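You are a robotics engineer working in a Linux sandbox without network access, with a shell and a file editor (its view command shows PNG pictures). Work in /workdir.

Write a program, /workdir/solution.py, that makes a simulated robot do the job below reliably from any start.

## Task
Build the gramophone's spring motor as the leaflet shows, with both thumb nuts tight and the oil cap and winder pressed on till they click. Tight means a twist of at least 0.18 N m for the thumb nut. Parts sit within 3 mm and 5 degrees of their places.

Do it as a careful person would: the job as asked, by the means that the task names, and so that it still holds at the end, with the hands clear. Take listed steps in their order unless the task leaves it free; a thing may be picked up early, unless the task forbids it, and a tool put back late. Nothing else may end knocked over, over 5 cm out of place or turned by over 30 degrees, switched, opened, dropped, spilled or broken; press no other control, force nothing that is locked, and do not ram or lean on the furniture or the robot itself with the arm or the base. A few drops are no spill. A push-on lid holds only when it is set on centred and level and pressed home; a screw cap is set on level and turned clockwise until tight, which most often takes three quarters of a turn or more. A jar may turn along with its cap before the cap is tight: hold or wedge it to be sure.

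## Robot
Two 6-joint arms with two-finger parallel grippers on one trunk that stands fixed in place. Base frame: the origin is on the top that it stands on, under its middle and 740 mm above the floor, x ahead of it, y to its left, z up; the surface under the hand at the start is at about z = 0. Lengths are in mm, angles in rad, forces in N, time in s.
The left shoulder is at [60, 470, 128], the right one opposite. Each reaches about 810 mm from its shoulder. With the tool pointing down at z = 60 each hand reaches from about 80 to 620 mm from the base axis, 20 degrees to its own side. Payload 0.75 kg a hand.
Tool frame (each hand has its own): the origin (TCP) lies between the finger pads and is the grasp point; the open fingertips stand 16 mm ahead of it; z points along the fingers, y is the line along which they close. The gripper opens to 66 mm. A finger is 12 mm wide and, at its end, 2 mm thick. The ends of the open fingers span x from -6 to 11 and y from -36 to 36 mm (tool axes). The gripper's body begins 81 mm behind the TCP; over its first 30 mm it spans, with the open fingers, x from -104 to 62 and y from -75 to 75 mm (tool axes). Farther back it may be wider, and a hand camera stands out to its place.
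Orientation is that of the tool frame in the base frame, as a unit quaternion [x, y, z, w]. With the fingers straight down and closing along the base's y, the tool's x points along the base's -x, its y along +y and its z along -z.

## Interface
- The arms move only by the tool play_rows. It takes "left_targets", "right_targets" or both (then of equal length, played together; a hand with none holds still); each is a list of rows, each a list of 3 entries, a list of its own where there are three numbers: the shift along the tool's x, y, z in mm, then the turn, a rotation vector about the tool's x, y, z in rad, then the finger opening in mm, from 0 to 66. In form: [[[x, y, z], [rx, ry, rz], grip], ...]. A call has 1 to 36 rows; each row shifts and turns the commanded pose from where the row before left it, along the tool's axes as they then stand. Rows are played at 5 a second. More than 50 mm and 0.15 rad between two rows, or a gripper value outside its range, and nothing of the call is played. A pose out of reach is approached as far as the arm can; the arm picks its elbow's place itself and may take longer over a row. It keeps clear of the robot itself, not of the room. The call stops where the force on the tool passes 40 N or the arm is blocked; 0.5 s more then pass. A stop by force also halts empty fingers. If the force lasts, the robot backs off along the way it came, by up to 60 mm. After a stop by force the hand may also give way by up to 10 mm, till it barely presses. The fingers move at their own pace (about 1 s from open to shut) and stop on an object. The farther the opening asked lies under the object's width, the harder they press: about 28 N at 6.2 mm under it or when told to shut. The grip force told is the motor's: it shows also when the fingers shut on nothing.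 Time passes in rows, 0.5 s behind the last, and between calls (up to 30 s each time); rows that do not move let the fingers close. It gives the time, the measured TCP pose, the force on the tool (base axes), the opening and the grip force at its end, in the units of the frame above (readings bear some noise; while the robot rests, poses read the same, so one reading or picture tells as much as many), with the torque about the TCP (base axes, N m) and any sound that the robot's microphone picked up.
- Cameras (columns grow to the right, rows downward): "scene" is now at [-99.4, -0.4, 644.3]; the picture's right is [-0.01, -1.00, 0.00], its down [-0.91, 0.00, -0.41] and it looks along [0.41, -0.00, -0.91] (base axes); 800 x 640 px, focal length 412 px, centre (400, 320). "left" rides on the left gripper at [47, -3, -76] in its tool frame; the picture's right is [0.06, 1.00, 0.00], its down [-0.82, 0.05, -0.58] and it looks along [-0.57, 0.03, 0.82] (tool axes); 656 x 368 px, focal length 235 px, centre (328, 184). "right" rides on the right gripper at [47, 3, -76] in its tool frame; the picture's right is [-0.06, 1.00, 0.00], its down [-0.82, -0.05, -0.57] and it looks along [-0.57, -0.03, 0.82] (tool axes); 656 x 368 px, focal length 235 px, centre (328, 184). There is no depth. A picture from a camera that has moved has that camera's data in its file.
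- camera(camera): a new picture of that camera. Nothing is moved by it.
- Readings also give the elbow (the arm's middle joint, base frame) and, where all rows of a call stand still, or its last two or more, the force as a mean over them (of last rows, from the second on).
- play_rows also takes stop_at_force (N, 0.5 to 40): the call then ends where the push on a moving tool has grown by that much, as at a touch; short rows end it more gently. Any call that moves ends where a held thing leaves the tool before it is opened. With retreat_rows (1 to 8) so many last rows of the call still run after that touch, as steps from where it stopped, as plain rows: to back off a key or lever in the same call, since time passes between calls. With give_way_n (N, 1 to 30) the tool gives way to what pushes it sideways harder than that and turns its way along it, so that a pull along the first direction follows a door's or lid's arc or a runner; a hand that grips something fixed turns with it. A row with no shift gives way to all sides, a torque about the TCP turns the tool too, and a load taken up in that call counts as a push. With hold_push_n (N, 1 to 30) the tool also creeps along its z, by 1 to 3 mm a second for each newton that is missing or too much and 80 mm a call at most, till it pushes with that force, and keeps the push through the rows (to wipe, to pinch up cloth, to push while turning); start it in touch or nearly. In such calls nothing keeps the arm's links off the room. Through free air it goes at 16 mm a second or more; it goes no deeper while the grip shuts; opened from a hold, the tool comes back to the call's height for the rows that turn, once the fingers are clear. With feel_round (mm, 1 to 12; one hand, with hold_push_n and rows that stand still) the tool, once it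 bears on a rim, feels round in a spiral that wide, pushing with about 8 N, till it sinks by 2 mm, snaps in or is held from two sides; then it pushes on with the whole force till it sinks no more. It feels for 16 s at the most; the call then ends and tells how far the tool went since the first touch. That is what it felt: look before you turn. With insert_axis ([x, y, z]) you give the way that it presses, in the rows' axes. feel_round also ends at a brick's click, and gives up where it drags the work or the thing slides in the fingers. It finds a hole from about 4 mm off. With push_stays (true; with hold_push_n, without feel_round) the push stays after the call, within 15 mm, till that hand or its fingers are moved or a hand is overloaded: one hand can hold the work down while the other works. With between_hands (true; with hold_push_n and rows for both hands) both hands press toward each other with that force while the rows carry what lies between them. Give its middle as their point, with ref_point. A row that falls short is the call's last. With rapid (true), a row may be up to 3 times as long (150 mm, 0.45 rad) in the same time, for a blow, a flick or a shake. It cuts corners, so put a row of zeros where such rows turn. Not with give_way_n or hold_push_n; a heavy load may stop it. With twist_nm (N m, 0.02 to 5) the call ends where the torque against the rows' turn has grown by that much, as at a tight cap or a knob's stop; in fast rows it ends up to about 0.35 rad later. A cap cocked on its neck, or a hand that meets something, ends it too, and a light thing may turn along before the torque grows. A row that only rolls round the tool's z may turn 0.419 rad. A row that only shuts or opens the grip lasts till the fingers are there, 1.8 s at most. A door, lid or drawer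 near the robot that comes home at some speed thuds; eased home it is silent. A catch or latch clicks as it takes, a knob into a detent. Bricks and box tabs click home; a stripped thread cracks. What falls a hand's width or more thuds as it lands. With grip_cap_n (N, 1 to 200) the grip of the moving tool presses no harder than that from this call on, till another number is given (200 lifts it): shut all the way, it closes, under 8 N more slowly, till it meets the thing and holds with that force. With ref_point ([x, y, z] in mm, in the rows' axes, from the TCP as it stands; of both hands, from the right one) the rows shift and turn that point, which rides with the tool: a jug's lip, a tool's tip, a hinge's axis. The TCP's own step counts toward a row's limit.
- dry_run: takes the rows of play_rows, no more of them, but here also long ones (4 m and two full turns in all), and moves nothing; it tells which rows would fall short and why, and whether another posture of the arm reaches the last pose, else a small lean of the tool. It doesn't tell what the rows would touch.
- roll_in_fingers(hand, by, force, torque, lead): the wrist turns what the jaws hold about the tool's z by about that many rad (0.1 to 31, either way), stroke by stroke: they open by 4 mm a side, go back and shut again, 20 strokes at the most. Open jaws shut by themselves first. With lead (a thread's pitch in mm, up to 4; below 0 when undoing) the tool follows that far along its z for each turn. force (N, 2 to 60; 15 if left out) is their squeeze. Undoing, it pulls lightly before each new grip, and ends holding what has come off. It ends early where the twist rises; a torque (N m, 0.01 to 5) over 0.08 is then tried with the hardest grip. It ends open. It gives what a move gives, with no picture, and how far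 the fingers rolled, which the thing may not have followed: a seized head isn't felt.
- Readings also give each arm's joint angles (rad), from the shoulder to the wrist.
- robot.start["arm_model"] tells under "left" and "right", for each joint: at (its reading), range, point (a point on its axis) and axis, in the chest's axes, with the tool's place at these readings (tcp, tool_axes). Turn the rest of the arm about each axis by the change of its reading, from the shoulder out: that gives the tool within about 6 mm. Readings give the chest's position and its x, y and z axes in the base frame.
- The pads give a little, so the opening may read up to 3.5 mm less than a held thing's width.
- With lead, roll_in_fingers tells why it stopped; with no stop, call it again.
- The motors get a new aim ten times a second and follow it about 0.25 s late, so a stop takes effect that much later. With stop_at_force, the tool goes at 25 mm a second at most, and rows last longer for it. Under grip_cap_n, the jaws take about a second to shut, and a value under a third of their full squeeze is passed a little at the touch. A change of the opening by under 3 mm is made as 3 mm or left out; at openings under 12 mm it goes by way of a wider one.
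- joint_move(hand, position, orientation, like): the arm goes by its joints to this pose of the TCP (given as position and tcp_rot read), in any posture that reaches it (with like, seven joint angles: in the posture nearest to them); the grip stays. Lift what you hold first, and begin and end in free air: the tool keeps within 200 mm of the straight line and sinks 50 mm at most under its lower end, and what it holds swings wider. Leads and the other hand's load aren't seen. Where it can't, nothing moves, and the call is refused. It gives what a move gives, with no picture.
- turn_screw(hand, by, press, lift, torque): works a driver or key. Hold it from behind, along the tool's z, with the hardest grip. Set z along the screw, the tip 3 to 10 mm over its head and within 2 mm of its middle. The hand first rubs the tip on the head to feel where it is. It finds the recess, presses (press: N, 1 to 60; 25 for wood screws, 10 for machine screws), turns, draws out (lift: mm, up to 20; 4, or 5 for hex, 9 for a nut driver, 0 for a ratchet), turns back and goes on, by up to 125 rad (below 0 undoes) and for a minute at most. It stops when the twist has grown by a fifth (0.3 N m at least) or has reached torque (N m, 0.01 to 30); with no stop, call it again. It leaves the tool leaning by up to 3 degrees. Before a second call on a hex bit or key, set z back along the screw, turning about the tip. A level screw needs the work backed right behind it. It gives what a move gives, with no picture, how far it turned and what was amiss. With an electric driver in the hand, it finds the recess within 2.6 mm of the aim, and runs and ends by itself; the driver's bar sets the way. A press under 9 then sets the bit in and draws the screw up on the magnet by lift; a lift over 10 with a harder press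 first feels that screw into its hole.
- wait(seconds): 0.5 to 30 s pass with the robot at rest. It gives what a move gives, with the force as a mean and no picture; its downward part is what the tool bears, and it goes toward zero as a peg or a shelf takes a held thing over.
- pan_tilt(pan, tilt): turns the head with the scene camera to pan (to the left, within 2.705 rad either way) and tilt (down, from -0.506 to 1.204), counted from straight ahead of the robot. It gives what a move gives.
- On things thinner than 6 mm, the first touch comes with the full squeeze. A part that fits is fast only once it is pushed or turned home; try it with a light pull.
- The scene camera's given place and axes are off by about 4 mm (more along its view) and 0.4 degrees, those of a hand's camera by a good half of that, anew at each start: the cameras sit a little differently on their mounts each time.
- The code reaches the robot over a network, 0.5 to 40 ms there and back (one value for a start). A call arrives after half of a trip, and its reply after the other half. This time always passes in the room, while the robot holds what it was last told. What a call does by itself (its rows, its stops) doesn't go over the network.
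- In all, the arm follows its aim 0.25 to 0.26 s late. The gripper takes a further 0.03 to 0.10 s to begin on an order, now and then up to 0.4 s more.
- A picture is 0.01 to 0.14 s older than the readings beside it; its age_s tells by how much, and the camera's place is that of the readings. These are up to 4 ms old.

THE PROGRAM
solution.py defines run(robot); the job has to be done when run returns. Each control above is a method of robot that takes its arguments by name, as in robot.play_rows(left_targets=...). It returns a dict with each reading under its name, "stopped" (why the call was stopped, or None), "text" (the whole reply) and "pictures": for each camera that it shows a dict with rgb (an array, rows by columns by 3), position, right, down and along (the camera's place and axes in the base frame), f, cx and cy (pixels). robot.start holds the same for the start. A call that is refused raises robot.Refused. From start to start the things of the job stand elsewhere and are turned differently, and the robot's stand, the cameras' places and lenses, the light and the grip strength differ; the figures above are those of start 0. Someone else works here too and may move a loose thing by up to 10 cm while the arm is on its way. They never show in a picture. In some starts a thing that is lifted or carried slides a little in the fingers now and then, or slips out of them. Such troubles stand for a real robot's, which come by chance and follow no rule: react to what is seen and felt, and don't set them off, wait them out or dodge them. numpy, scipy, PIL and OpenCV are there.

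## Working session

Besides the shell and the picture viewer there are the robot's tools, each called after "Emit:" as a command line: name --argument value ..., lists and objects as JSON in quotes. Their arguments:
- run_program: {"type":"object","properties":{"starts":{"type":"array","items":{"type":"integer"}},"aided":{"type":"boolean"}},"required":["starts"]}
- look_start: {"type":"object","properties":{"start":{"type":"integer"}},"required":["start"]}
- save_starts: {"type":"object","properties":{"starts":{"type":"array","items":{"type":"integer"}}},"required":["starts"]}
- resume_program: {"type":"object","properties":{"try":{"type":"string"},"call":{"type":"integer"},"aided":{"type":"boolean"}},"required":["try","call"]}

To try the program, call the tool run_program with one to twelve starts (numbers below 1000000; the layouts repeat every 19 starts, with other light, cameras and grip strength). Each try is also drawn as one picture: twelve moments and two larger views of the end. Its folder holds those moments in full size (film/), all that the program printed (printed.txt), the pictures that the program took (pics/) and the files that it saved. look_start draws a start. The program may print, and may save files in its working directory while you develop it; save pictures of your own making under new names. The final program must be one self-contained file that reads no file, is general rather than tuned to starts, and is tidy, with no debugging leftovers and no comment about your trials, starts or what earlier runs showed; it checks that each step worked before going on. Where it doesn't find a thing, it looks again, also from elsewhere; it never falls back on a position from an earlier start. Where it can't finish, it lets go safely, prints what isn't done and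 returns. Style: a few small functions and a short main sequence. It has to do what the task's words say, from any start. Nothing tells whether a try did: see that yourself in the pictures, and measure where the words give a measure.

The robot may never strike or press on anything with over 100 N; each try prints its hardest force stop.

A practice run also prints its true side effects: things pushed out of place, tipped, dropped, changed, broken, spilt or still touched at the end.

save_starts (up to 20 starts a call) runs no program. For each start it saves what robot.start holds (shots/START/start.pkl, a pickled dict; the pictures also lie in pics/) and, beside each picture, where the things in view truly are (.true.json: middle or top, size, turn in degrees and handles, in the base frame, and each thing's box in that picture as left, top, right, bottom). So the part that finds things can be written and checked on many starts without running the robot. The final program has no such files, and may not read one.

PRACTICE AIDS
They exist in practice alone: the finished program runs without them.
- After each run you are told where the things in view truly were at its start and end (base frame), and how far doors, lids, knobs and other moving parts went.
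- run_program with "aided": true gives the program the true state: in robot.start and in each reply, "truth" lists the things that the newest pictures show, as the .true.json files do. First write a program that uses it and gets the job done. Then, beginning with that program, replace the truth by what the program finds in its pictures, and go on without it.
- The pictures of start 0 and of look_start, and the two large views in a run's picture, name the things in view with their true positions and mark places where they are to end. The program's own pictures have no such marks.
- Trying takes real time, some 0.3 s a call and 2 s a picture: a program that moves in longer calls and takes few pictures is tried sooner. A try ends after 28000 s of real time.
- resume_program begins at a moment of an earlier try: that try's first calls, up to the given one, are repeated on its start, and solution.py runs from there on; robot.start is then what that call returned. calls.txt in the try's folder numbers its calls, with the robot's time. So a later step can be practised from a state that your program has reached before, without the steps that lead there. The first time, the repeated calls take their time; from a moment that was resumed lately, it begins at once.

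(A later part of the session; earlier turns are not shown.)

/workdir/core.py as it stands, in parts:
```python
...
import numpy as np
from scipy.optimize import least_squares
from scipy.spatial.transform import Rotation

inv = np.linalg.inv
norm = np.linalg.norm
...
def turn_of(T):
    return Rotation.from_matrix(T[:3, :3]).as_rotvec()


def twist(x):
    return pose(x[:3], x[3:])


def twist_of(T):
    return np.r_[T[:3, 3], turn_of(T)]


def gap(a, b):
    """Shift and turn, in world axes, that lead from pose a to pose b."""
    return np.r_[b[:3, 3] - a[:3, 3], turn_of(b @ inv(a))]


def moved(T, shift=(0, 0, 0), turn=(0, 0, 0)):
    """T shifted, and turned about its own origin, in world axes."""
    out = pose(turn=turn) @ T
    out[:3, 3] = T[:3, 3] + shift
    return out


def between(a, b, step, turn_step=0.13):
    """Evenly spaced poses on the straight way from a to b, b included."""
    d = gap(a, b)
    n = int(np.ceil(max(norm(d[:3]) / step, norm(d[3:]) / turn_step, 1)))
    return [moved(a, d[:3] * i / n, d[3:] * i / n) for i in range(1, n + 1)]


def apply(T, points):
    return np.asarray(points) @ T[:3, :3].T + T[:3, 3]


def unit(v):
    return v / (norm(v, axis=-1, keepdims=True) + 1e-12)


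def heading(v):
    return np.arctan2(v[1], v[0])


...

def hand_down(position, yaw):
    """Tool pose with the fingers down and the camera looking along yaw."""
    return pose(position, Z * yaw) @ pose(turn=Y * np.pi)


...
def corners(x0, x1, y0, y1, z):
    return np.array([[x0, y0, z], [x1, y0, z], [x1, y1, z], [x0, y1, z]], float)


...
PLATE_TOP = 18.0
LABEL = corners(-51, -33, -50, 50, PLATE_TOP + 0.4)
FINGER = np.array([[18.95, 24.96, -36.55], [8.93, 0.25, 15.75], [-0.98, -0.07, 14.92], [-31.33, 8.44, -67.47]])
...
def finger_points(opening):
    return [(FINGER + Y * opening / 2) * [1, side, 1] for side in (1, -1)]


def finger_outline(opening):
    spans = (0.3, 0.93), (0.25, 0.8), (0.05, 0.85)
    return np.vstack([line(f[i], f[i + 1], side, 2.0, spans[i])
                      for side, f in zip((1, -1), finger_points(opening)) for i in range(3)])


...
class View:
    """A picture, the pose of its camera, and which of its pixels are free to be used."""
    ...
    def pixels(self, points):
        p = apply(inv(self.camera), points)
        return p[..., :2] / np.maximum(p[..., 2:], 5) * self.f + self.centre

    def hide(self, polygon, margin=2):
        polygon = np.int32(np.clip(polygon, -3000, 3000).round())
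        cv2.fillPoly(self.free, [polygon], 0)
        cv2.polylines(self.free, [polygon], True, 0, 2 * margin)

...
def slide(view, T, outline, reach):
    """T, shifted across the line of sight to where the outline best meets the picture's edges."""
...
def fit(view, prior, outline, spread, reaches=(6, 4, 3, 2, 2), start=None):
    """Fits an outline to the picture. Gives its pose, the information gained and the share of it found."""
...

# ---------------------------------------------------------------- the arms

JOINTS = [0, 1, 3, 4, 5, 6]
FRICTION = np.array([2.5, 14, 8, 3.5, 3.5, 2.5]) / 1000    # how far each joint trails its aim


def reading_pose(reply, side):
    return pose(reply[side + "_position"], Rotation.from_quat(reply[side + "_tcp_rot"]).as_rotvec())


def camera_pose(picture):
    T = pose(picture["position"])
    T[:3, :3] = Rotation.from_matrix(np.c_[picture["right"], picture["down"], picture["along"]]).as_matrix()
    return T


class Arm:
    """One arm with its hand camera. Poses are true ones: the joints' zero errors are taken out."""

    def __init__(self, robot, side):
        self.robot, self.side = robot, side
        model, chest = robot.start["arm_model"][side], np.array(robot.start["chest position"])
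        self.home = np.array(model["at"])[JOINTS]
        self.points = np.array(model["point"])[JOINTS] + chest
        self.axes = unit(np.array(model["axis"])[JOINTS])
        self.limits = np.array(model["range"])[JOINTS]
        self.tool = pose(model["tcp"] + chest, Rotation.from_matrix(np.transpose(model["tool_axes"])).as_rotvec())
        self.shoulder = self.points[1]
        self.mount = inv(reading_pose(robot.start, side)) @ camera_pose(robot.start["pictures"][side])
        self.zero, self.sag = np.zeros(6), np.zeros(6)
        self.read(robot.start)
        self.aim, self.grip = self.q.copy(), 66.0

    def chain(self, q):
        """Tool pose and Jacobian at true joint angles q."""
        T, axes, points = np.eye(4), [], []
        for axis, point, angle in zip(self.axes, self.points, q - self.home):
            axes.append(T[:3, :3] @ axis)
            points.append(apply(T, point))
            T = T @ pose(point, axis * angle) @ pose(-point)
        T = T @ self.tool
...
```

```bash
cd /workdir && python3 - <<'E'
s=open('core.py').read()
i=s.index("# ---------------------------------------------------------------- the arms")
head=s[:i]
head=head.replace("LABEL = corners(-51, -33, -50, 50, PLATE_TOP + 0.4)","LABEL = corners(-51.2, -32.8, -50.4, 50.4, PLATE_TOP + 0.4)")
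head=head.replace("def hand_down(",'''def minimise(misses, x, rounds=4):
    """Gauss-Newton steps that give little weight to stray misses."""
    for _ in range(rounds):
        r = misses(x)
        J = np.transpose([(misses(x + 1e-3 * e) - r) / 1e-3 for e in np.eye(len(x))])
        weight = 1 / np.sqrt(1 + (r / max(2, 2 * np.median(abs(r)))) ** 2)
        x = x - np.linalg.lstsq(J * weight[:, None], r * weight, rcond=None)[0]
    return x


def hand_down(''').replace("from scipy.optimize import least_squares\n","")
arms='''# ---------------------------------------------------------------- the arms

JOINTS = [0, 1, 3, 4, 5, 6]


def reading_pose(reply, side):
    return pose(reply[side + "_position"], Rotation.from_quat(reply[side + "_tcp_rot"]).as_rotvec())


def camera_pose(picture):
    T = pose(picture["position"])
    T[:3, :3] = Rotation.from_matrix(np.c_[picture["right"], picture["down"], picture["along"]]).as_matrix()
    return T


class Arm:
    """One arm with its hand camera. Poses are true ones: the joints' zero errors are taken out."""

    def __init__(self, robot, side):
        self.robot, self.side = robot, side
        model, chest = robot.start["arm_model"][side], np.array(robot.start["chest position"])
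        self.home = np.array(model["at"])[JOINTS]
        self.points = np.array(model["point"])[JOINTS] + chest
        self.axes = unit(np.array(model["axis"])[JOINTS])
        self.limits = np.array(model["range"])[JOINTS]
        self.tool = pose(model["tcp"] + chest, Rotation.from_matrix(np.transpose(model["tool_axes"])).as_rotvec())
        self.shoulder = self.points[1]
        self.sign = np.sign(self.shoulder[1])
        self.mount = inv(reading_pose(robot.start, side)) @ camera_pose(robot.start["pictures"][side])
        self.zero, self.bias = np.zeros(6), np.zeros(6)
        self.read(robot.start)
        self.aim, self.grip = self.q + self.friction(self.q)[0], 66.0

    def chain(self, q):
        """Tool pose and Jacobian at true joint angles q."""
        T, axes, points = np.eye(4), [], []
        for axis, point, angle in zip(self.axes, self.points, q - self.home):
            axes.append(T[:3, :3] @ axis)
            points.append(apply(T, point))
            turn = pose(turn=axis * angle)
            turn[:3, 3] = point - turn[:3, :3] @ point
            T = T @ turn
        T = T @ self.tool
        return T, np.vstack([np.cross(axes, T[:3, 3] - points).T, np.transpose(axes)])

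    def solve(self, goal, q):
        """True joint angles for a pose, near q; None if it is out of reach."""
        for _ in range(40):
            T, J = self.chain(q)
            miss = gap(T, goal)
            if norm(miss * [1, 1, 1, 200, 200, 200]) < 0.01:
                return q
            change = np.linalg.lstsq(J, miss, rcond=None)[0]
            q = q + change / max(1, abs(change).max() / 0.3)
        return None

    def friction(self, q):
        """Middle and half width of the band within which a joint's aim can lie without moving it."""
        load = norm((self.chain(q)[0][:3, 3] - self.shoulder)[:2]) / 490
        return np.array([[0, -19.5 * load, -4.5, 0, 0, 0], [3, 15.5 * load, 5, 4, 4, 4]]) / 1000

    def read(self, reply):
        q = np.array(reply[self.side + "_joint angles"])[JOINTS]
        T, J = self.chain(q)
        miss = reply[self.side + "_position"] - T[:3, 3]
        self.q = q + J[:3].T @ np.linalg.solve(J[:3] @ J[:3].T + 200 ** 2 * np.eye(3), miss)
        self.opening = reply[self.side + "_opening"]
        self.force = np.array(reply[self.side + "_contact_force"])
        self.reply = reply

    @property
    def pose(self):
        return self.chain(self.q + self.zero)[0]

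    def sync(self):
        """Gives the motors an absolute aim at the present pose, so that rows start from a known one."""
        self.aim = self.q + self.friction(self.q)[0]
        T = self.chain(self.aim)[0]
        self.read(self.robot.joint_move(hand=self.side, position=T[:3, 3].tolist(), like=np.insert(self.q, 2, 0).tolist(),
                                        orientation=Rotation.from_matrix(T[:3, :3]).as_quat().tolist()))

    def play(self, aims, **options):
        """Plays joint aims (as the motors count them) as rows."""
        poses = [self.chain(q)[0] for q in [self.aim] + aims]
        rows = []
        for a, b in zip(poses, poses[1:]):
            steps = [a] + between(a, b, 48, 0.145)
            for step in (inv(s) @ t for s, t in zip(steps, steps[1:])):
                rows.append([step[:3, 3].tolist(), turn_of(step).tolist(), float(self.grip)])
        before = self.q
        for i in range(0, len(rows), 36):
            self.read(self.robot.play_rows(**{self.side + "_targets": rows[i:i + 36]}, **options))
        self.aim = aims[-1]
        return self.q - before

    def move(self, *goals, step=30, **options):
        """Goes along straight lines through the goals, aiming ahead of the joints' friction."""
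        path, T = [self.q + self.zero], self.pose
        for goal in goals:
            for waypoint in between(T, goal, step):
                path.append(self.solve(waypoint, path[-1]))
            T = goal
        aims = []
        for a, b in zip(path, path[1:]):
            middle, half = self.friction(b)
            aims.append(b - self.zero + self.bias + middle + half * np.clip((b - a) / 0.002, -1, 1))
        self.play(aims, **options)
        self.log.append(('move', self.side, path[-1] - path[-2], path[-1] - self.zero - self.q, self.q, self.bias.copy()))

    def settle(self, goal, point=(0, 0, 0), lateral=0.6, vertical=1.5, tries=14):
        """Brings a point of the tool to where the goal has it; small sideways misses are left to the light joints."""
        goal, extra = goal @ pose(point), np.zeros(6)
        for n in range(tries):
            T, J = self.chain(self.q + self.zero)
            J[:3] += np.cross(J[3:].T, T[:3, :3] @ point).T
            miss = gap(T @ pose(point), goal)
            self.log.append(('settle', self.side, n, miss, self.q, self.aim))
            coarse = abs(miss[2]) > vertical or norm(miss[3:]) > 0.02
            if not coarse and norm(miss[:2]) < lateral:
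                break
            if coarse:
                wanted = np.linalg.solve(J, miss)
            else:
                weights = np.array([1, 1, 0, 60, 60, 60])
                wanted = np.zeros(6)
                wanted[[0, 3, 4]] = np.linalg.lstsq(J[:, [0, 3, 4]] * weights[:, None], miss * weights, rcond=None)[0]
            middle, half = self.friction(self.q)
            active = abs(wanted) * (norm(J[:3], axis=0) + 50) > (0.7 if coarse else 0.3)
            extra = np.where(extra * wanted > 0, extra, 0)
            aim = self.q + self.bias + middle + active * (wanted + half * np.sign(wanted) + extra)
            went = self.play([aim])
            extra += active * (abs(went) < 0.4 * abs(wanted)) * np.sign(wanted) * 0.0015
        return gap(self.pose @ pose(point), goal), n

    def set_grip(self, opening, **options):
        self.grip = float(np.clip(opening, 0, 66))
        self.play([self.aim], **options)

    def look(self):
        reply = self.robot.camera(camera=self.side)
        self.truth = reply.get('truth')
        return self.view(reply["pictures"][self.side])

    def view(self, picture):
        tool = self.pose
        view = View(picture, tool @ self.mount)
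        view.q, view.opening = self.q, self.opening
        for a, b, c, d in (view.pixels(apply(tool, f)) for f in finger_points(self.opening)):
            knuckle = a + (b - a) * 0.25
            edge = knuckle + (knuckle - view.centre) * [9, 0]
            view.hide(np.array([d, c, b, knuckle, edge, [edge[0], d[1] + 99]]))
        return view

    def find_fingers(self):
        """Corrects the camera's place on the hand by the fingers that it sees."""
        view = View(self.robot.camera(camera=self.side)["pictures"][self.side], self.mount)
        T, _, found = fit(view, np.eye(4), lambda eye: finger_outline(self.opening),
                          [3, 3, 3, 0.003, 0.003, 0.003], (14, 10, 6, 4, 2, 2))
        if found > 0.5:
            self.mount = inv(T) @ self.mount
        return found
Arm.log = []
'''
open('core.py','w').write(head+arms)
E
cat > calib.py <<'E'
from core import *

def sight_bed(view, bed, reach):
    """The bed as one picture shows it: its pose before the camera, how well that is known, and the share found."""
    spread = np.array([30, 30, 15, 0.08, 0.08, 0.1]) * max(reach, 6) / 40
    starts = [slide(view, moved(bed, turn=Z * yaw), bed_outline, reach) for yaw in (0, -0.06, 0.06)] if reach > 20 else [
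        slide(view, bed, bed_outline, reach)] if reach else [bed]
    reaches = (12, 8, 6, 4, 3, 2, 2) if reach else (4, 3, 2, 2)
    T, information, found = max((fit(view, bed, bed_outline, spread, reaches, s) for s in starts), key=lambda f: f[2])
    noise = np.diag([0.3, 0.3, 0.3, 0.002, 0.002, 0.002]) ** 2
    weight = np.linalg.cholesky(inv(inv(information + 1e-6 * np.eye(6)) + noise)).T
    return inv(view.camera) @ T, weight * (found > 0.55), found

class Calibration:
    SPREAD = np.r_[6, 6, 0.02, np.tile([0.015, 0.015, 0.015, 0.04, 0.04, 0.05, 0.6, 0.6, 0.8, 0.004, 0.004, 0.004], 2)]

    def __init__(self, arms, bed):
        self.arms, self.guess, self.bed = arms, bed, bed
        self.mounts = [arm.mount for arm in arms]
        self.views, self.sights, self.x = [], [], np.zeros(len(self.SPREAD))

    def unpack(self, x):
        x = x * self.SPREAD
        errors = {arm: (e[:6], mount @ twist(e[6:])) for arm, mount, e in zip(self.arms, self.mounts, x[3:].reshape(2, -1))}
        return moved(self.guess, [x[0], x[1], 0], Z * x[2]), errors

    def misses(self, x):
        bed, errors = self.unpack(x)
        return np.concatenate([x] + [
            weight @ twist_of(inv(arm.chain(view.q + errors[arm][0])[0] @ errors[arm][1] @ seen) @ bed)
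            for (arm, view), (seen, weight, _) in zip(self.views, self.sights)])

    def solve(self, rounds):
        self.x = minimise(self.misses, self.x, rounds)
        self.bed, errors = self.unpack(self.x)
        for arm in self.arms:
            arm.zero, arm.mount = errors[arm]

    def add(self, arm, reach):
        view = arm.look()
        self.views.append((arm, view))
        self.sights.append(sight_bed(view, self.bed, reach))
        self.solve(2)

    def polish(self):
        for arm, view in self.views:
            view.camera = arm.chain(view.q + arm.zero)[0] @ arm.mount
        self.sights = [sight_bed(view, self.bed, 0) for _, view in self.views]
        self.solve(3)

def calibrate(arms, bed):
    c = Calibration(arms, bed)
    for arm in arms:
        s = arm.sign
        shots = [(0, 60, 190, 0, 0), (-30, 50, 170, -0.7, 0), (0, 75, 150, -1.57, 0), (30, 60, 150, -2.4, 0), (0, 20, 130, -1.57, 0), (-20, 200, 90, -1.3, 0), (0, 170, 120, -1.57, 0.5)]
        for n, (x, y, z, yaw, pitch) in enumerate(shots):
            arm.move(hand_down(c.bed[:3, 3] + [x, s * y + max(0, -s * c.bed[1, 3]) * s * 0.6, z], s * yaw) @ pose(turn=-Y * pitch))
            c.add(arm, 40 if n < 2 else 15)
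        arm.move(hand_down([300, s * 330, 190], -s * 0.8))
    c.polish(); c.polish()
    return c
E
cat > solution.py <<'E'
import sys,pickle,time; sys.path.insert(0,'/workdir')
from calib import *
np.set_printoptions(precision=1, suppress=True, linewidth=200)
POSTS=dict(zip(range(1,7),zip([90.5,45.5,9,-23.5,-53.5,-90.5],[90,85,68,95,79,90])))
# name, post, seat, tips above bottom, grip dia
JOB=[('fibre wheel',4,18,26,18),('spring barrel',2,18,15,55),('ratchet',2,43,4,22),('brass wheel',3,18,24,45),('governor',5,18,31,17),('pillar',1,18,28,18),('pillar',6,18,28,18)]
def run(robot):
    arms=[Arm(robot,s) for s in('left','right')];pics=[]
    truth=list({(t['name'],tuple(t['centre'])):t for t in robot.start['truth']}.values())
    for a in arms:
        a.sync();a.move(hand_down([300,a.sign*330,200],-a.sign*.8));a.find_fingers()
    c=calibrate(arms,pose([200,0,0]))
    print('bed',twist_of(c.bed)*[1,1,1,57,57,57],[round(s[2],2) for s in c.sights],[np.degrees(a.zero) for a in arms],c.x[9:15],c.x[21:])
    def snap(a,tag):
        v=a.look();pics.append(dict(tag=tag,side=a.side,rgb=v.rgb,camera=v.camera,tool=a.pose,opening=a.opening,truth=a.truth,free=v.free,bed=c.bed))
    try:
      for name,post,seat,tips,dia in JOB:
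        py,top=POSTS[post]
        t=min([t for t in truth if t['name']==name],key=lambda t:-t['centre'][1]*py);truth.remove(t)
        a=arms[int(t['centre'][1]<0)]
        if t['tilt'] or a.sign*py<-60: print(name,'skipped');continue
        p=np.array(t['centre']);p[2]=t['foot_top_z'][0]
        yaw=heading(p-a.shoulder)*.5-a.sign*.78
        H=pose([3.5,0,16+tips])@pose(turn=Y*np.pi)   # part in tool
        G=hand_down(p,yaw)@pose([-3.5,0,-16-tips])
        a.grip=min(66,dia+24)
        up=G.copy();up[2,3]=160
        a.move(up,moved(G,Z*45));snap(a,name+' above')
        a.move(G,step=12);e,n=a.settle(G,lateral=1.2);snap(a,name+' at')
        H=inv(a.pose)@pose(p)
        H[1,3]=0
        a.set_grip(0);print(name,a.side,'grasp err',e[:3],n,'open',a.opening,'F',a.reply[a.side+'_finger_force'])
        up=moved(G,Z*(112-p[2]));a.move(up);snap(a,name+' lifted')
        P=apply(c.bed,[0,py,top]);b=H[:3,3]
        def at(z): return hand_down([P[0],P[1],z],-a.sign*np.pi/2)@pose(-b)
        a.move(at(112),at(top+14));snap(a,name+' hover')
        a.move(at(top+4),step=5);e,n=a.settle(at(top+4),b);snap(a,name+' near')
        z=lambda:(apply(a.pose,b)-P)
        print('  near',z(),n,'force',a.force)
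        J=a.chain(a.q+a.zero)[1];m,h=a.friction(a.q)
        aim=a.aim.copy();aim[1]=a.q[1]+m[1]+h[1]
        a.play([aim+np.eye(6)[1]*d/-J[2,1] for d in(4,8,12)]);print('  down',z(),a.force);snap(a,name+' down')
        if z()[2]>-4.5:
            r=robot.play_rows(**{a.side+'_targets':[[[0,0,0],[0,0,0],0]]*2},hold_push_n=4,feel_round=5);a.read(r)
            print('  feel',z(),a.force,r['stopped'],r['text'][:420]);snap(a,name+' felt');a.sync();print('  sync',z())
        if z()[2]<-4.5:
            q=z()
            a.move(at(seat+1),step=8);print('  seat',z()+[0,0,top-seat],a.force,a.reply['stopped']);snap(a,name+' seat')
            a.set_grip(min(66,dia+14));a.move(moved(a.pose,Z*(135-a.pose[2,3])),step=15);snap(a,name+' left')
        else:
            a.move(at(112),up,G);a.set_grip(min(66,dia+14));a.move(up)
        a.move(hand_down([300,a.sign*330,190],-a.sign*.8))
    finally:
        pickle.dump(dict(pics=pics,log=Arm.log),open('log.pkl','wb'))
E
python3 -c "import solution"
```

```text
(no output)
```

Emit:
run_program --starts '[0]' --aided true

```text
start 0: the program ran to its end; ended at 206 s after 178 calls; force stops 0; side effects: none; picture: runs/010_start0/film.png
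truly, at the start (base frame, mm): fibre wheel middle [18.0, 273.0, 19.0], turned 120.0 degrees; spring barrel middle [96.0, 95.0, 13.0], turned -15.0 degrees; brass wheel middle [282.0, 345.0, 20.0], turned -173.0 degrees; ratchet middle [161.0, 238.0, 8.0], turned -18.0 degrees; governor middle [363.0, 176.0, 20.0], turned 136.0 degrees; motor bridge middle [266.0, -257.0, 27.0], turned -87.0 degrees; pillar middle [89.0, -235.0, 21.0], turned -4.0 degrees; rubber cushion middle [197.0, -339.0, 5.0], turned -19.0 degrees; pillar middle [131.0, -220.0, 21.0], turned -170.0 degrees; rubber cushion middle [388.0, -223.0, 5.0], turned -20.0 degrees; turntable hub middle [311.0, 86.0, 9.0], turned -33.0 degrees; thumb nut middle [136.0, -349.0, 7.0], turned -10.0 degrees; thumb nut middle [391.0, -21.0, 7.0], turned 88.0 degrees; oil cap middle [131.0, -309.0, 9.0], turned -166.0 degrees; winder middle [138.0, -161.0, 9.0], turned -103.0 degrees; wheel board middle [280.0, 245.0, 13.0], turned -90.0 degrees
truly, at the end (base frame, mm): fibre wheel middle [200.0, -23.0, 37.0], turned 126.0 degrees; spring barrel middle [200.0, 45.0, 31.0], turned -16.0 degrees; brass wheel middle [200.0, 9.0, 38.0], turned 162.0 degrees; ratchet middle [200.0, 45.0, 51.0], turned -31.0 degrees; governor middle [198.0, -54.0, 38.0], turned 113.0 degrees; motor bridge middle [266.0, -257.0, 27.0], turned -87.0 degrees; pillar middle [200.0, -90.0, 39.0], turned 1.0 degrees; rubber cushion middle [197.0, -339.0, 5.0], turned -19.0 degrees; pillar middle [131.0, -220.0, 21.0], turned -170.0 degrees; rubber cushion middle [388.0, -223.0, 5.0], turned -20.0 degrees; turntable hub middle [311.0, 86.0, 9.0], turned -33.0 degrees; thumb nut middle [136.0, -349.0, 7.0], turned -10.0 degrees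; thumb nut middle [391.0, -21.0, 7.0], turned 88.0 degrees; oil cap middle [131.0, -309.0, 9.0], turned -166.0 degrees; winder middle [138.0, -161.0, 9.0], turned -103.0 degrees; bridge rest middle [266.0, -257.0, 11.0], turned -87.0 degrees
 2.7 -43.1]
  seat [-0.1  2.2 -0.7] [-1.   4.5 -1.8] None
brass wheel left grasp err [ 0.2  0.4 -0.4] 0 open 43.6 F 27.4
  near [ 0.1 -0.   4.2] 4 force [ 0.9 -4.4  0.5]
  down [ 0.3 -1.1 -1.8] [0.4 0.1 8.3]
  feel [  0.3   5.2 -33.6] [-0.4  1.9 -1. ] stopped in row 2 (left hand): it sank and bears again, or is held from two sides; the commanded pose is now the measured one t: 140.4
left_position: [206.2, 14.2, 73.5]
left_tcp_rot: [0.711, 0.702, 0.039, -0.004]
left_contact_force: [-0.4, 1.9, -1.0]
left_mean force: [0.85, -0.36, 4.99]
left_wrist_torque: [-0.14, 0.08, -0.02]
left_opening: 43.0
left_finger_force: 26.5
left_joint angles: [1.286, 0.517, 0.0, 1.347, -0.066, 1.323, -0.279]
left_elbow: [115.9, 278.0, 359.1]
right_position: [302.0, -325.6, 190.1]
right_tcp_rot: [-0.385, 0.923, 0
  sync [  0.3   5.2 -33.5]
  seat [ 0.1  4.8 -0.7] [-1.7  4.7  3.9] None
governor left grasp err [ 0.2 -0.7 -0.2] 0 open 15.8 F 28.0
  near [-0.1  0.3  2.9] 1 force [-0.4 -0.8 -0.3]
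  down [ 0.2  0.4 -2.5] [-0.1  3.5  8.8]
  feel [  0.    3.6 -62.8] [ 0.6 -4.6  3.1] stopped in row 2 (left hand): it sank and bears again, or is held from two sides; the commanded pose is now the measured one t: 168.9
left_position: [206.6, -48.5, 61.7]
left_tcp_rot: [0.714, 0.7, 0.029, -0.012]
left_contact_force: [0.6, -4.6, 3.1]
left_mean force: [-0.2, -1.35, 4.23]
left_wrist_torque: [0.15, 0.09, 0.02]
left_opening: 15.8
left_finger_force: 28.1
left_joint angles: [1.309, 0.77, 0.0, 0.939, -0.038, 1.484, -0.278]
left_elbow: [124.9, 227.0, 302.0]
right_position: [302.1, -325.6, 190.0]
right_tcp_rot: [-0.385, 0.923, 0.01, 
  sync [ -0.1   3.6 -62.8]
  seat [ 0.1  3.4 -1.7] [ 2.4 -9.3 -0.2] None
pillar skipped
pillar right grasp err [ 0.   0.8 -0. ] 0 open 17.1 F 28.1
  near [0.3 0.3 2.7] 4 force [0.7 4.1 1.1]
  down [ 0.5  0.  -2.4] [-1.4 -2.6  7.9]
  feel [ -0.2   1.  -31. ] [0.  1.3 1.5] stopped in row 2 (right hand): it sank and bears again, or is held from two sides; the commanded pose is now the measured one t: 198.7
left_position: [295.7, 341.0, 190.0]
left_tcp_rot: [0.4, 0.916, 0.023, -0.015]
left_contact_force: [-0.6, 0.0, -0.7]
left_mean force: [2.04, -1.34, 0.18]
left_wrist_torque: [-0.05, -0.15, -0.04]
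left_opening: 30.8
left_finger_force: 0.1
left_joint angles: [0.532, -0.265, 0.0, 1.983, -0.044, 1.461, -0.286]
left_elbow: [42.0, 481.0, 433.0]
right_position: [196.0, -79.7, 104.3]
right_tcp_rot: [-0.705, 0.709, 0.
  sync [ -0.2   1.  -31. ]
  seat [-0.4  1.2  0.9] [0.6 2.4 0.8] None
```

```bash
cd /workdir && grep -v -E '^(left|right)_|^chest|^head' runs/010_start0/printed.txt | cut -c1-330
```

```text
bed [200.5  -2.2   0.    0.    0.   -0.6] [np.float64(0.99), np.float64(0.99), np.float64(0.99), np.float64(0.97), np.float64(0.99), np.float64(0.86), np.float64(0.88), np.float64(0.94), np.float64(0.99), np.float64(0.99), np.float64(0.96), np.float64(0.99), np.float64(0.96), np.float64(0.97)] [array([-0.1, -0.4,  0.3,  2.4, -1.
fibre wheel left grasp err [ 0.5  0.7 -1.1] 0 open 15.9 F 27.5
  near [ 0.4 -0.2  5. ] 4 force [  3.7 -13.9   0.5]
  down [ 0.2  1.  -7.4] [-1.1  5.2 -0.6]
  seat [ 0.   0.5 -0.3] [ 0.6 -0.5  2.1] None
spring barrel left grasp err [-0.4  0.1  0.2] 0 open 52.9 F 27.2
  near [-0.3  0.2  3. ] 3 force [ 0.3 -0.1 -1.4]
  down [  0.    1.6 -12.6] [-1.8  3.3 -1.9]
  seat [ 0.5  0.8 -0.5] [ 0.4 -1.4  5. ] None
ratchet left grasp err [-0.6  0.4 -0.6] 0 open 20.6 F 28.2
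  near [0.3 0.  3. ] 0 force [ 0.  -1.3  2.1]
  down [ 0.2  0.3 -1.2] [-2.6  4.2 12.5]
  feel [  0.1   2.7 -43. ] [ 1.  -3.5  7.2] None t: 107.5
  sync [  0.1   2.7 -43.1]
  seat [-0.1  2.2 -0.7] [-1.   4.5 -1.8] None
brass wheel left grasp err [ 0.2  0.4 -0.4] 0 open 43.6 F 27.4
  near [ 0.1 -0.   4.2] 4 force [ 0.9 -4.4  0.5]
  down [ 0.3 -1.1 -1.8] [0.4 0.1 8.3]
  feel [  0.3   5.2 -33.6] [-0.4  1.9 -1. ] stopped in row 2 (left hand): it sank and bears again, or is held from two sides; the commanded pose is now the measured one t: 140.4
  sync [  0.3   5.2 -33.5]
  seat [ 0.1  4.8 -0.7] [-1.7  4.7  3.9] None
governor left grasp err [ 0.2 -0.7 -0.2] 0 open 15.8 F 28.0
  near [-0.1  0.3  2.9] 1 force [-0.4 -0.8 -0.3]
  down [ 0.2  0.4 -2.5] [-0.1  3.5  8.8]
  feel [  0.    3.6 -62.8] [ 0.6 -4.6  3.1] stopped in row 2 (left hand): it sank and bears again, or is held from two sides; the commanded pose is now the measured one t: 168.9
  sync [ -0.1   3.6 -62.8]
  seat [ 0.1  3.4 -1.7] [ 2.4 -9.3 -0.2] None
pillar skipped
pillar right grasp err [ 0.   0.8 -0. ] 0 open 17.1 F 28.1
  near [0.3 0.3 2.7] 4 force [0.7 4.1 1.1]
  down [ 0.5  0.  -2.4] [-1.4 -2.6  7.9]
  feel [ -0.2   1.  -31. ] [0.  1.3 1.5] stopped in row 2 (right hand): it sank and bears again, or is held from two sides; the commanded pose is now the measured one t: 198.7
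  sync [ -0.2   1.  -31. ]
  seat [-0.4  1.2  0.9] [0.6 2.4 0.8] None
```

View /workdir/runs/010_start0/film.png

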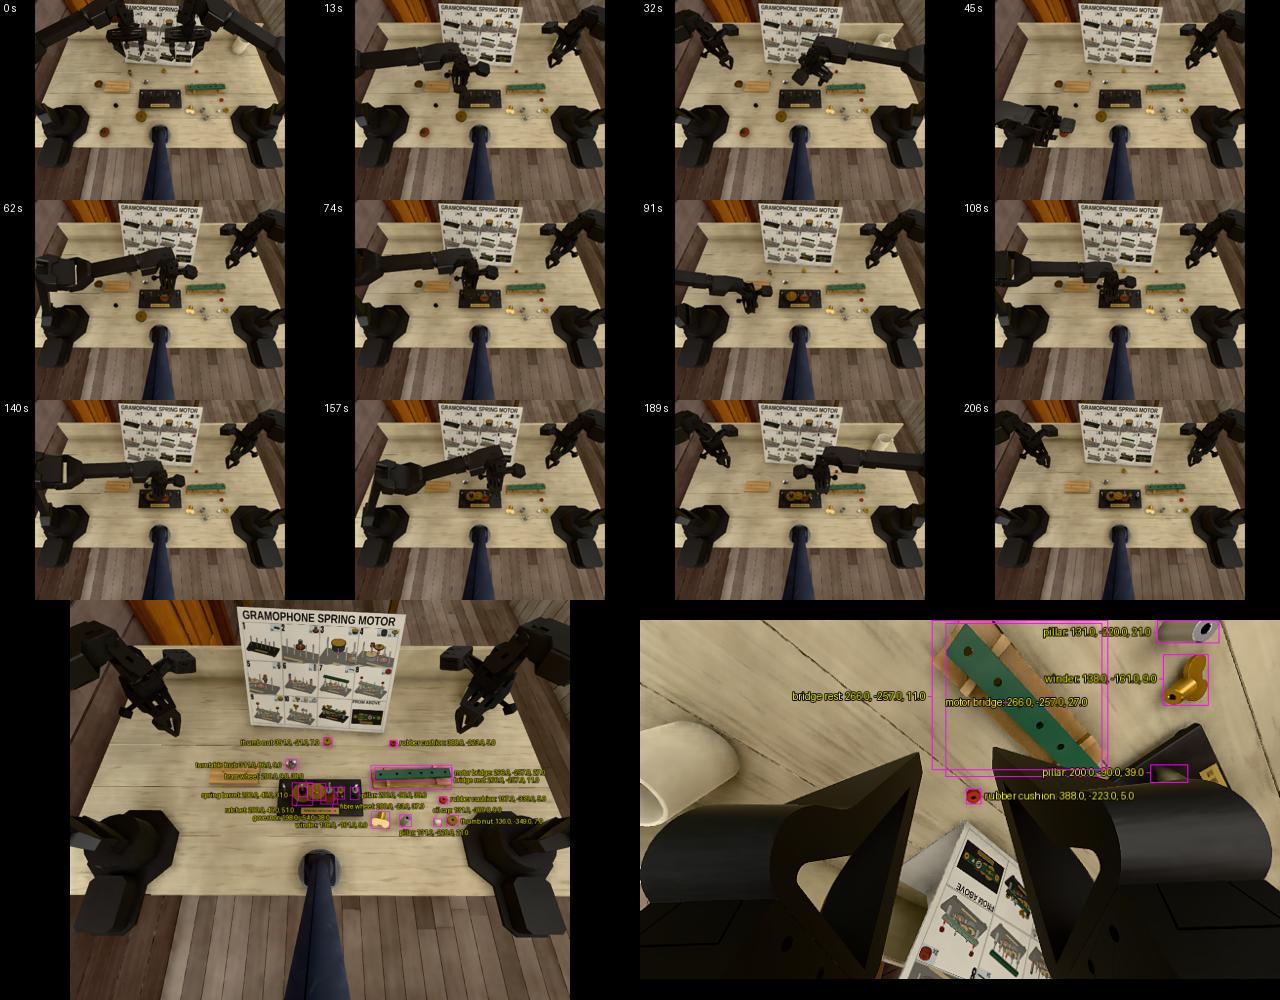

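```bash
cd /workdir && cat > show.py <<'E'
import pickle,sys,cv2,numpy as np
def tile(ims,cols,out='w/m.png'):
    ims=list(ims)
    while len(ims)%cols: ims.append(ims[0]*0)
    cv2.imwrite(out,np.vstack([np.hstack(ims[i:i+cols]) for i in range(0,len(ims),cols)]))
def crop(rgb,tag='',box=(208,40,448,260),k=1.5):
    im=cv2.resize(np.ascontiguousarray(rgb[box[1]:box[3],box[0]:box[2],::-1]),None,fx=k,fy=k,interpolation=cv2.INTER_CUBIC)
    cv2.putText(im,tag,(3,12),0,.45,(0,255,255),1);return im
if __name__=='__main__':
    P=pickle.load(open(sys.argv[1]+'/log.pkl','rb'))['pics']
    tile([crop(p['rgb'],p['tag']) for p in P if any(p['tag'].endswith(t) for t in sys.argv[3:])],int(sys.argv[2]))
E
python3 show.py runs/010_start0 5 above ' at' hover near seat
```

```text
(no output)
```

View /workdir/w/m.png

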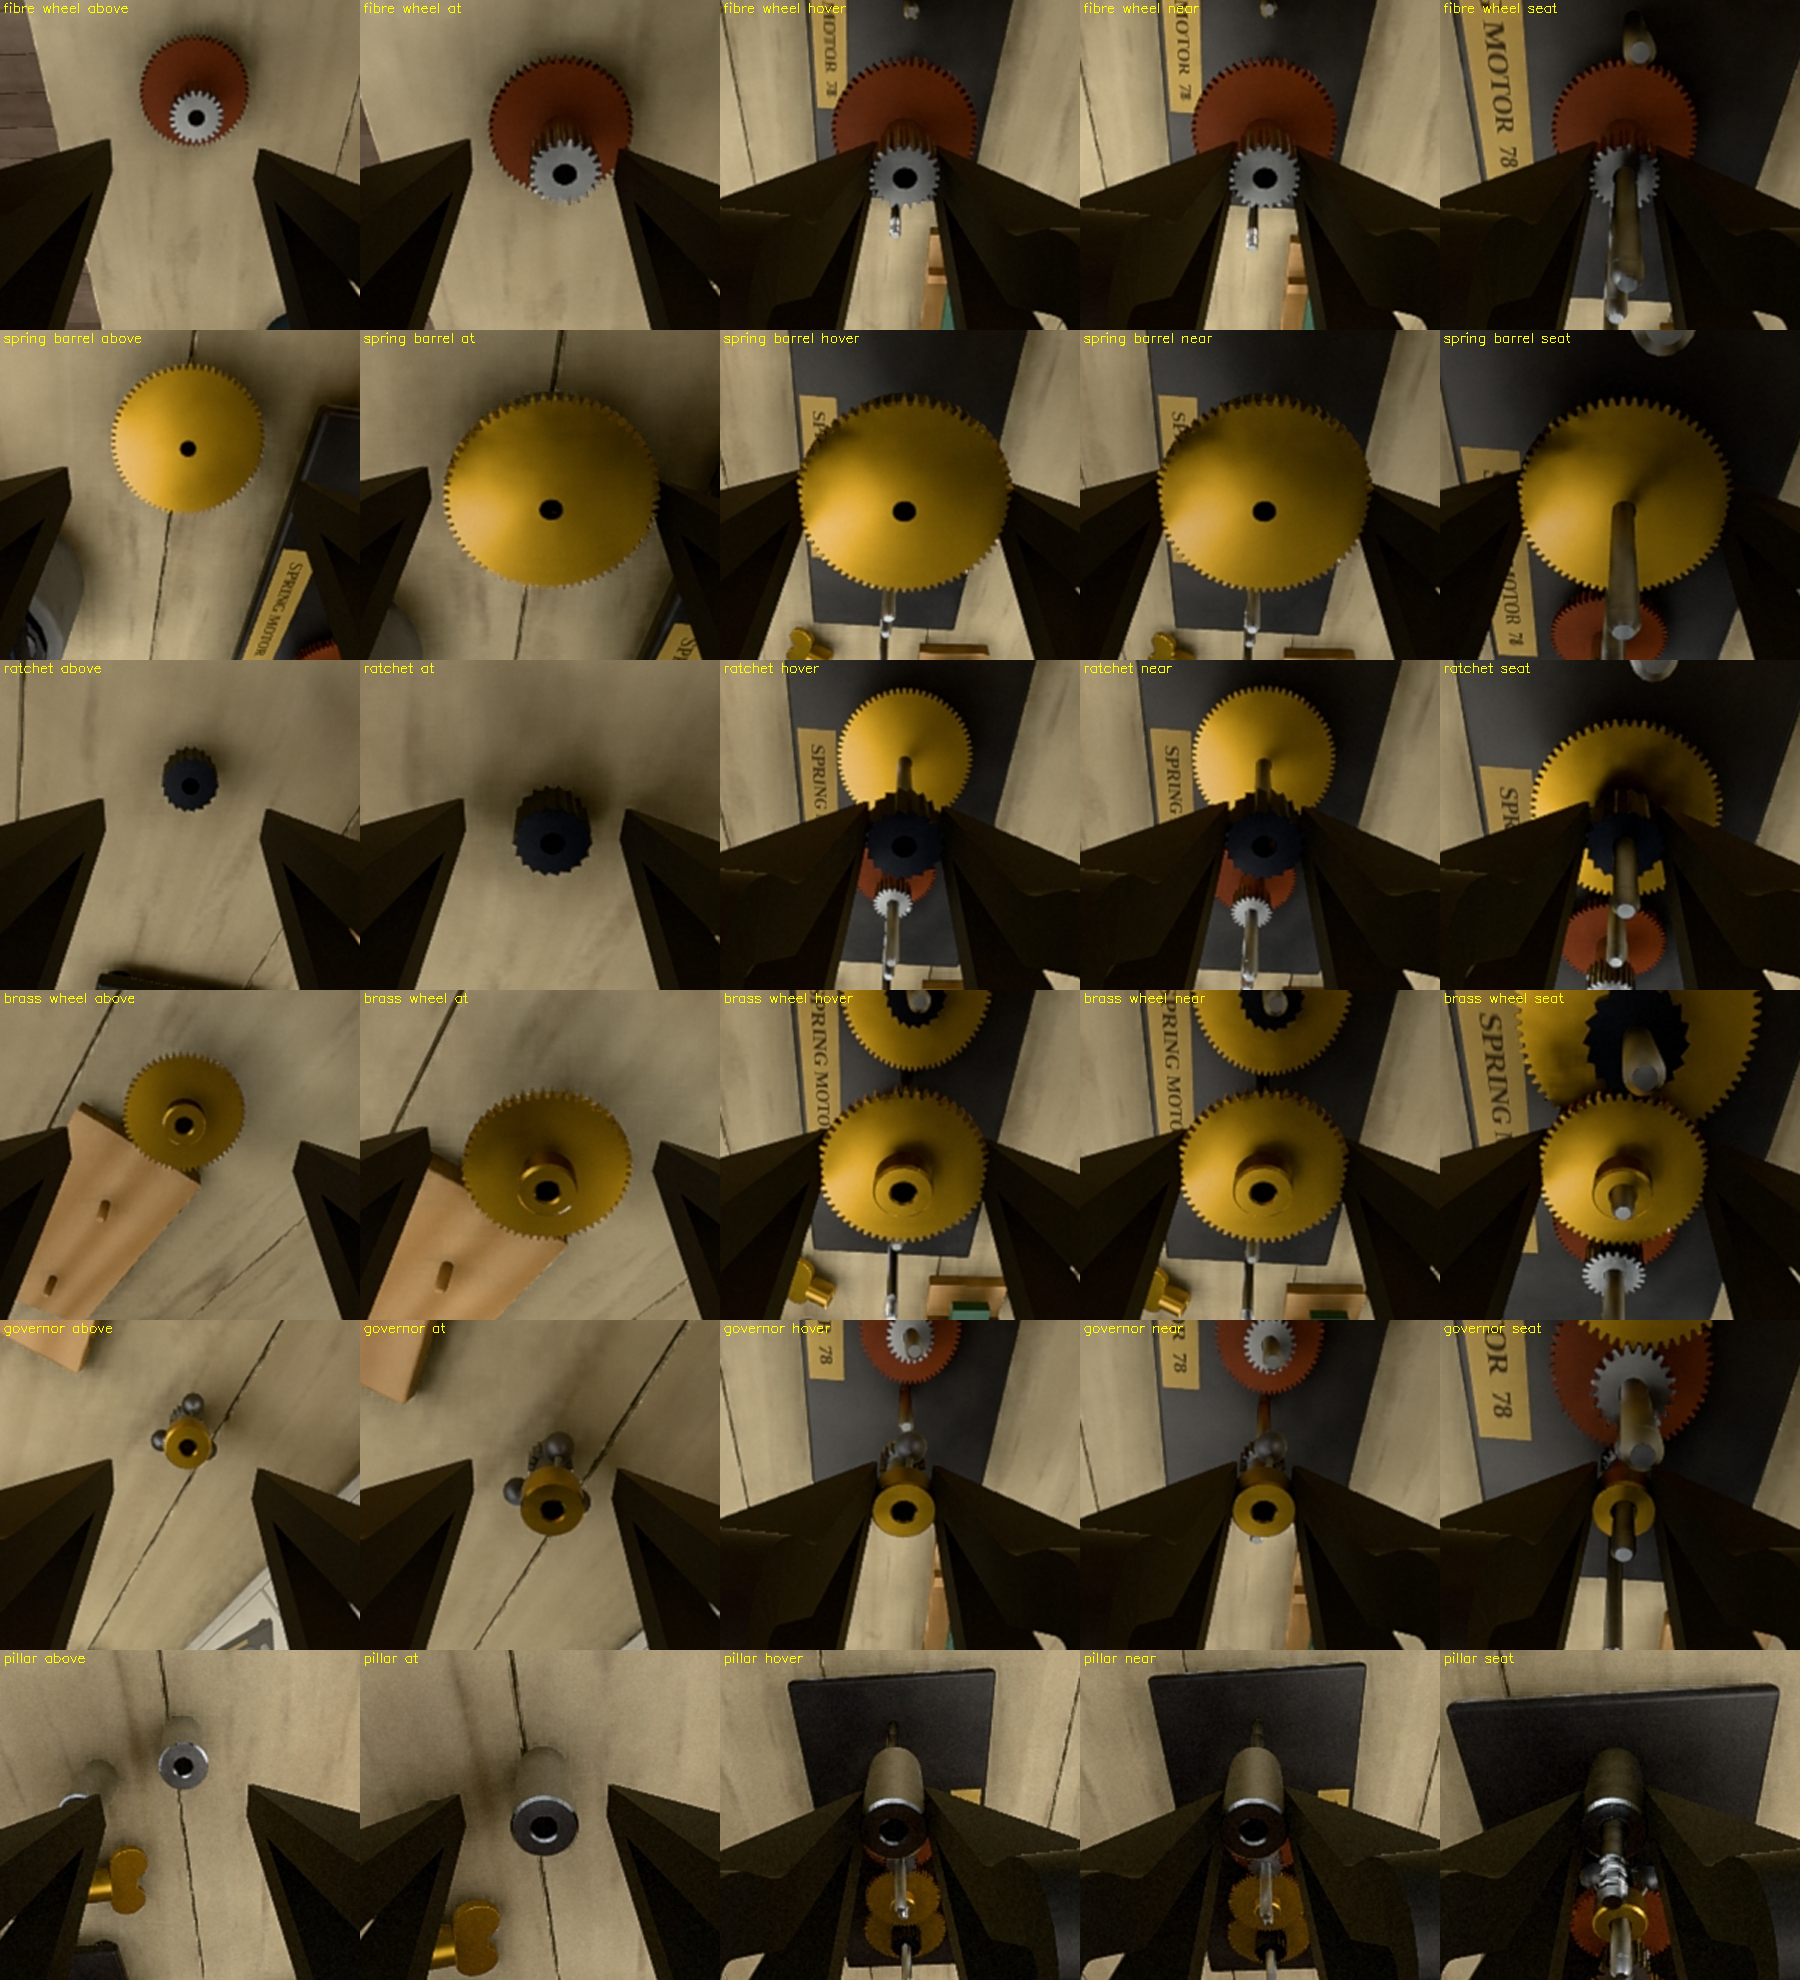

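```bash
cd /workdir && python3 - <<'E'
import pickle,json,glob,cv2,numpy as np
from show import *
from core import *
D=pickle.load(open('runs/006_start17/log.pkl','rb'))
for l in D['log'][:6]: print(type(l), [ (type(x).__name__, x if isinstance(x,(str,int,float)) else '') for x in (l if not isinstance(l,dict) else l.values())], l.keys() if isinstance(l,dict) else '')
print(len(D['log']))
E
cat a9.py | head -30
```

```text
<class 'dict'> [('str', 'left'), ('tuple', ''), ('NoneType', ''), ('dict', '')] dict_keys(['h', 'cmd', 'tag', 'r'])
<class 'dict'> [('str', 'right'), ('tuple', ''), ('NoneType', ''), ('dict', '')] dict_keys(['h', 'cmd', 'tag', 'r'])
<class 'dict'> [('str', 'left'), ('tuple', ''), ('NoneType', ''), ('dict', '')] dict_keys(['h', 'cmd', 'tag', 'r'])
<class 'dict'> [('str', 'left'), ('tuple', ''), ('str', 'g66'), ('dict', ''), ('dict', '')] dict_keys(['h', 'cmd', 'tag', 'r', 'pic'])
<class 'dict'> [('str', 'left'), ('tuple', ''), ('str', 'g50'), ('dict', ''), ('dict', '')] dict_keys(['h', 'cmd', 'tag', 'r', 'pic'])
<class 'dict'> [('str', 'left'), ('tuple', ''), ('str', 'g35'), ('dict', ''), ('dict', '')] dict_keys(['h', 'cmd', 'tag', 'r', 'pic'])
81
from vis import *
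import pickle
D=pickle.load(open(f'runs/006_start3/log.pkl','rb'))
E={e['tag']:e for e in D['log'] if e['h']=='left' and e['tag']}
ims=[]
for g in ('g66','g20'):
    e=E[g];print(e['r']['left_opening'],e['pic']['f'])
    im=(255*(e['pic']['rgb'][...,::-1]/255.)**.5).astype('u1')[100:368,0:420]
    im=cv2.resize(im,None,fx=2.2,fy=2.2,interpolation=cv2.INTER_CUBIC)
    for x in range(0,420,20): im[::6,int((x+.5)*2.2)]=(255,0,0);cv2.putText(im,str(x),(int(x*2.2),12),0,.35,(0,0,255))
    for y in range(100,368,20): im[int((y-100+.5)*2.2),::6]=(255,0,0);cv2.putText(im,str(y),(895,int((y-100)*2.2)),0,.35,(0,0,255))
    ims.append(im)
cv2.imwrite('w/a.png',np.hstack(ims))
for g in ('g66','g50','g35','g20','g10','g0'): print(E[g]['r']['left_opening'],E[g]['r']['left_finger_force'])
```

```bash
cd /workdir && python3 - <<'E'
import pickle,json,glob,cv2,numpy as np
from show import *
from core import *
D=pickle.load(open('runs/006_start17/log.pkl','rb'))
print([l['tag'] for l in D['log'] if l['tag']])
ims=[]
for l in D['log']:
    if 'pic' in l and not l['tag'].startswith('g') or l['tag'] and l['tag'].startswith('gov'):
        ims.append(crop(l['pic']['rgb'][::-1,::-1],l['tag'],(248,150,408,330),2.2))
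print(len(ims));tile(ims[1::2][:15],5)
E
```

```text
['g66', 'g50', 'g35', 'g20', 'g10', 'g0', 'brass wheel', 'ratchet', 'governor', 'turntable hub', 'oil cap', 'bed', 'bed', 'bed', 'bed', 'bed', 'bed', 'g66', 'g50', 'g35', 'g20', 'g10', 'g0', 'motor bridge', 'pillar', 'thumb nut', 'winder', 'bed', 'bed', 'bed', 'bed', 'bed', 'bed']
21
```

View /workdir/w/m.png

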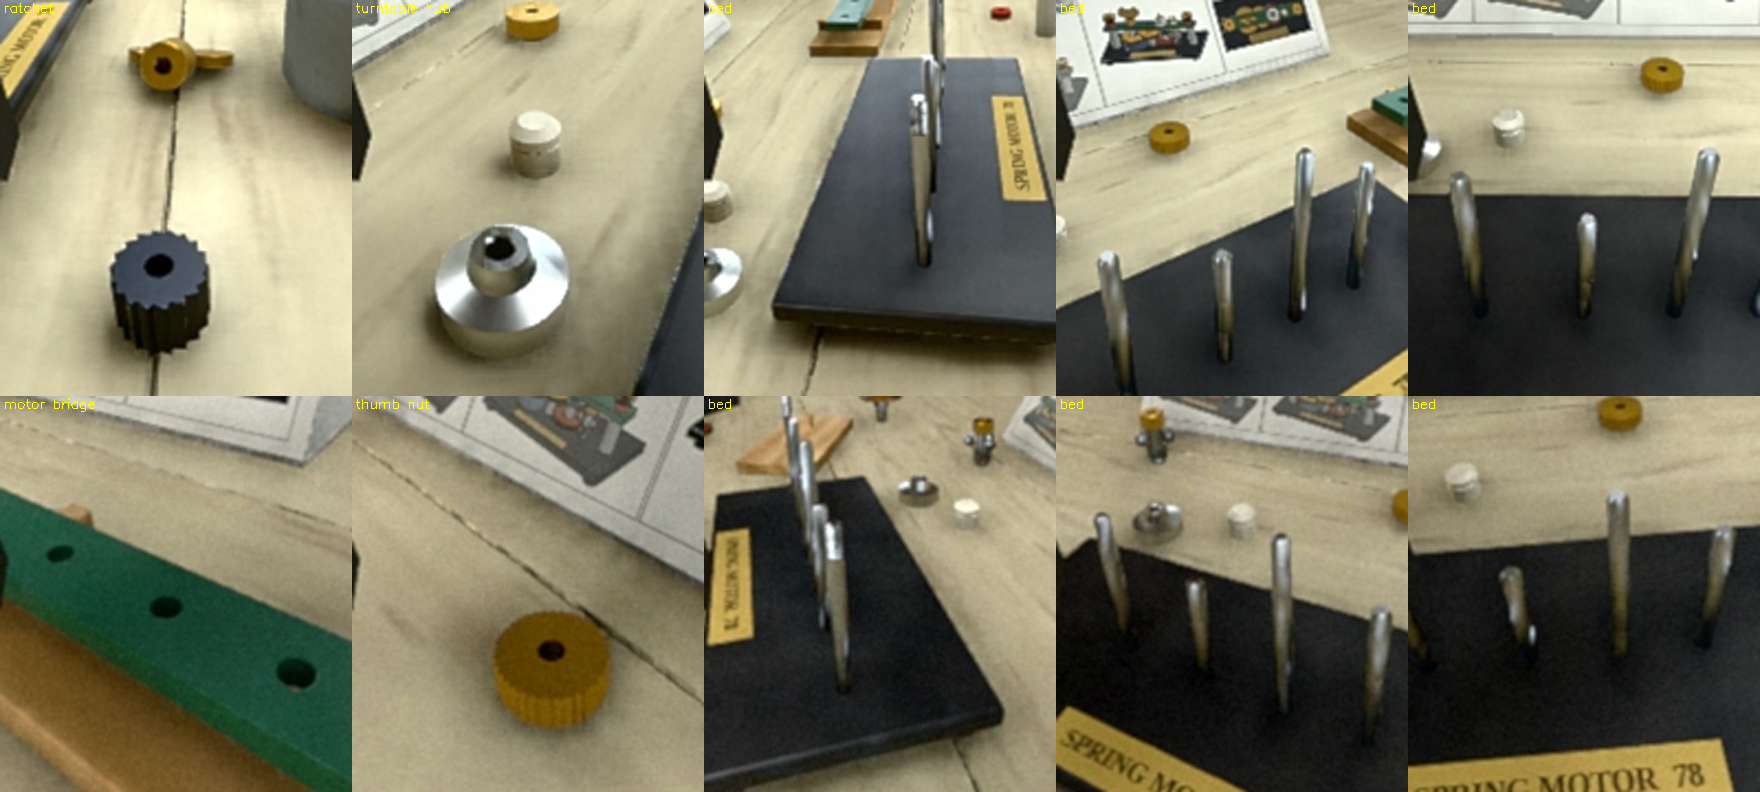

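```bash
cd /workdir && cp solution.py exp10.py && cat > solution.py <<'E'
import sys,pickle,time; sys.path.insert(0,'/workdir')
from calib import *
np.set_printoptions(precision=1, suppress=True, linewidth=200)
def run(robot):
    arms=[Arm(robot,s) for s in('left','right')];pics=[]
    for a in arms:
        a.sync();a.move(hand_down([300,a.sign*330,200],-a.sign*.8));a.find_fingers()
    truth=robot.camera(camera='scene')['truth']
    c=calibrate(arms,pose([200,0,0]))
    def snap(a,tag,t):
        v=a.look();pics.append(dict(tag=tag,side=a.side,rgb=v.rgb,camera=v.camera,tool=a.pose,opening=a.opening,truth=t,free=v.free,bed=c.bed))
    seen=set()
    try:
      for t in truth:
        if t['name'] in seen or t['name'] in('wheel board','bridge rest'): continue
        seen.add(t['name']);p=np.array(t['centre']);a=arms[int(p[1]<0)]
        yaw=heading(p-a.shoulder)
        if norm((p-a.shoulder)[:2])<330: yaw=-a.sign*.3
        for dy in ((0,) if not t['tilt'] and t['name']!='governor' else (0,.7)):
            T=hand_down([*p[:2],70],yaw+dy)@pose(turn=-Y*.6)
            T=moved(T,-25*np.array([np.cos(yaw+dy),np.sin(yaw+dy),0]))
            try:
                up=T.copy();up[2,3]=150
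                a.move(up,T);snap(a,t['name']+' side',t)
                G=hand_down([*p[:2],75],yaw+dy)@pose([-25,0,0])
                a.move(G);snap(a,t['name']+' top',t);a.move(moved(G,Z*75))
            except TypeError: print(t['name'],'no reach')
        a.move(hand_down([300,a.sign*330,190],-a.sign*.8))
    finally:
        pickle.dump(dict(pics=pics,log=Arm.log),open('log.pkl','wb'))
E
python3 -c "import solution"
```

```text
(no output)
```

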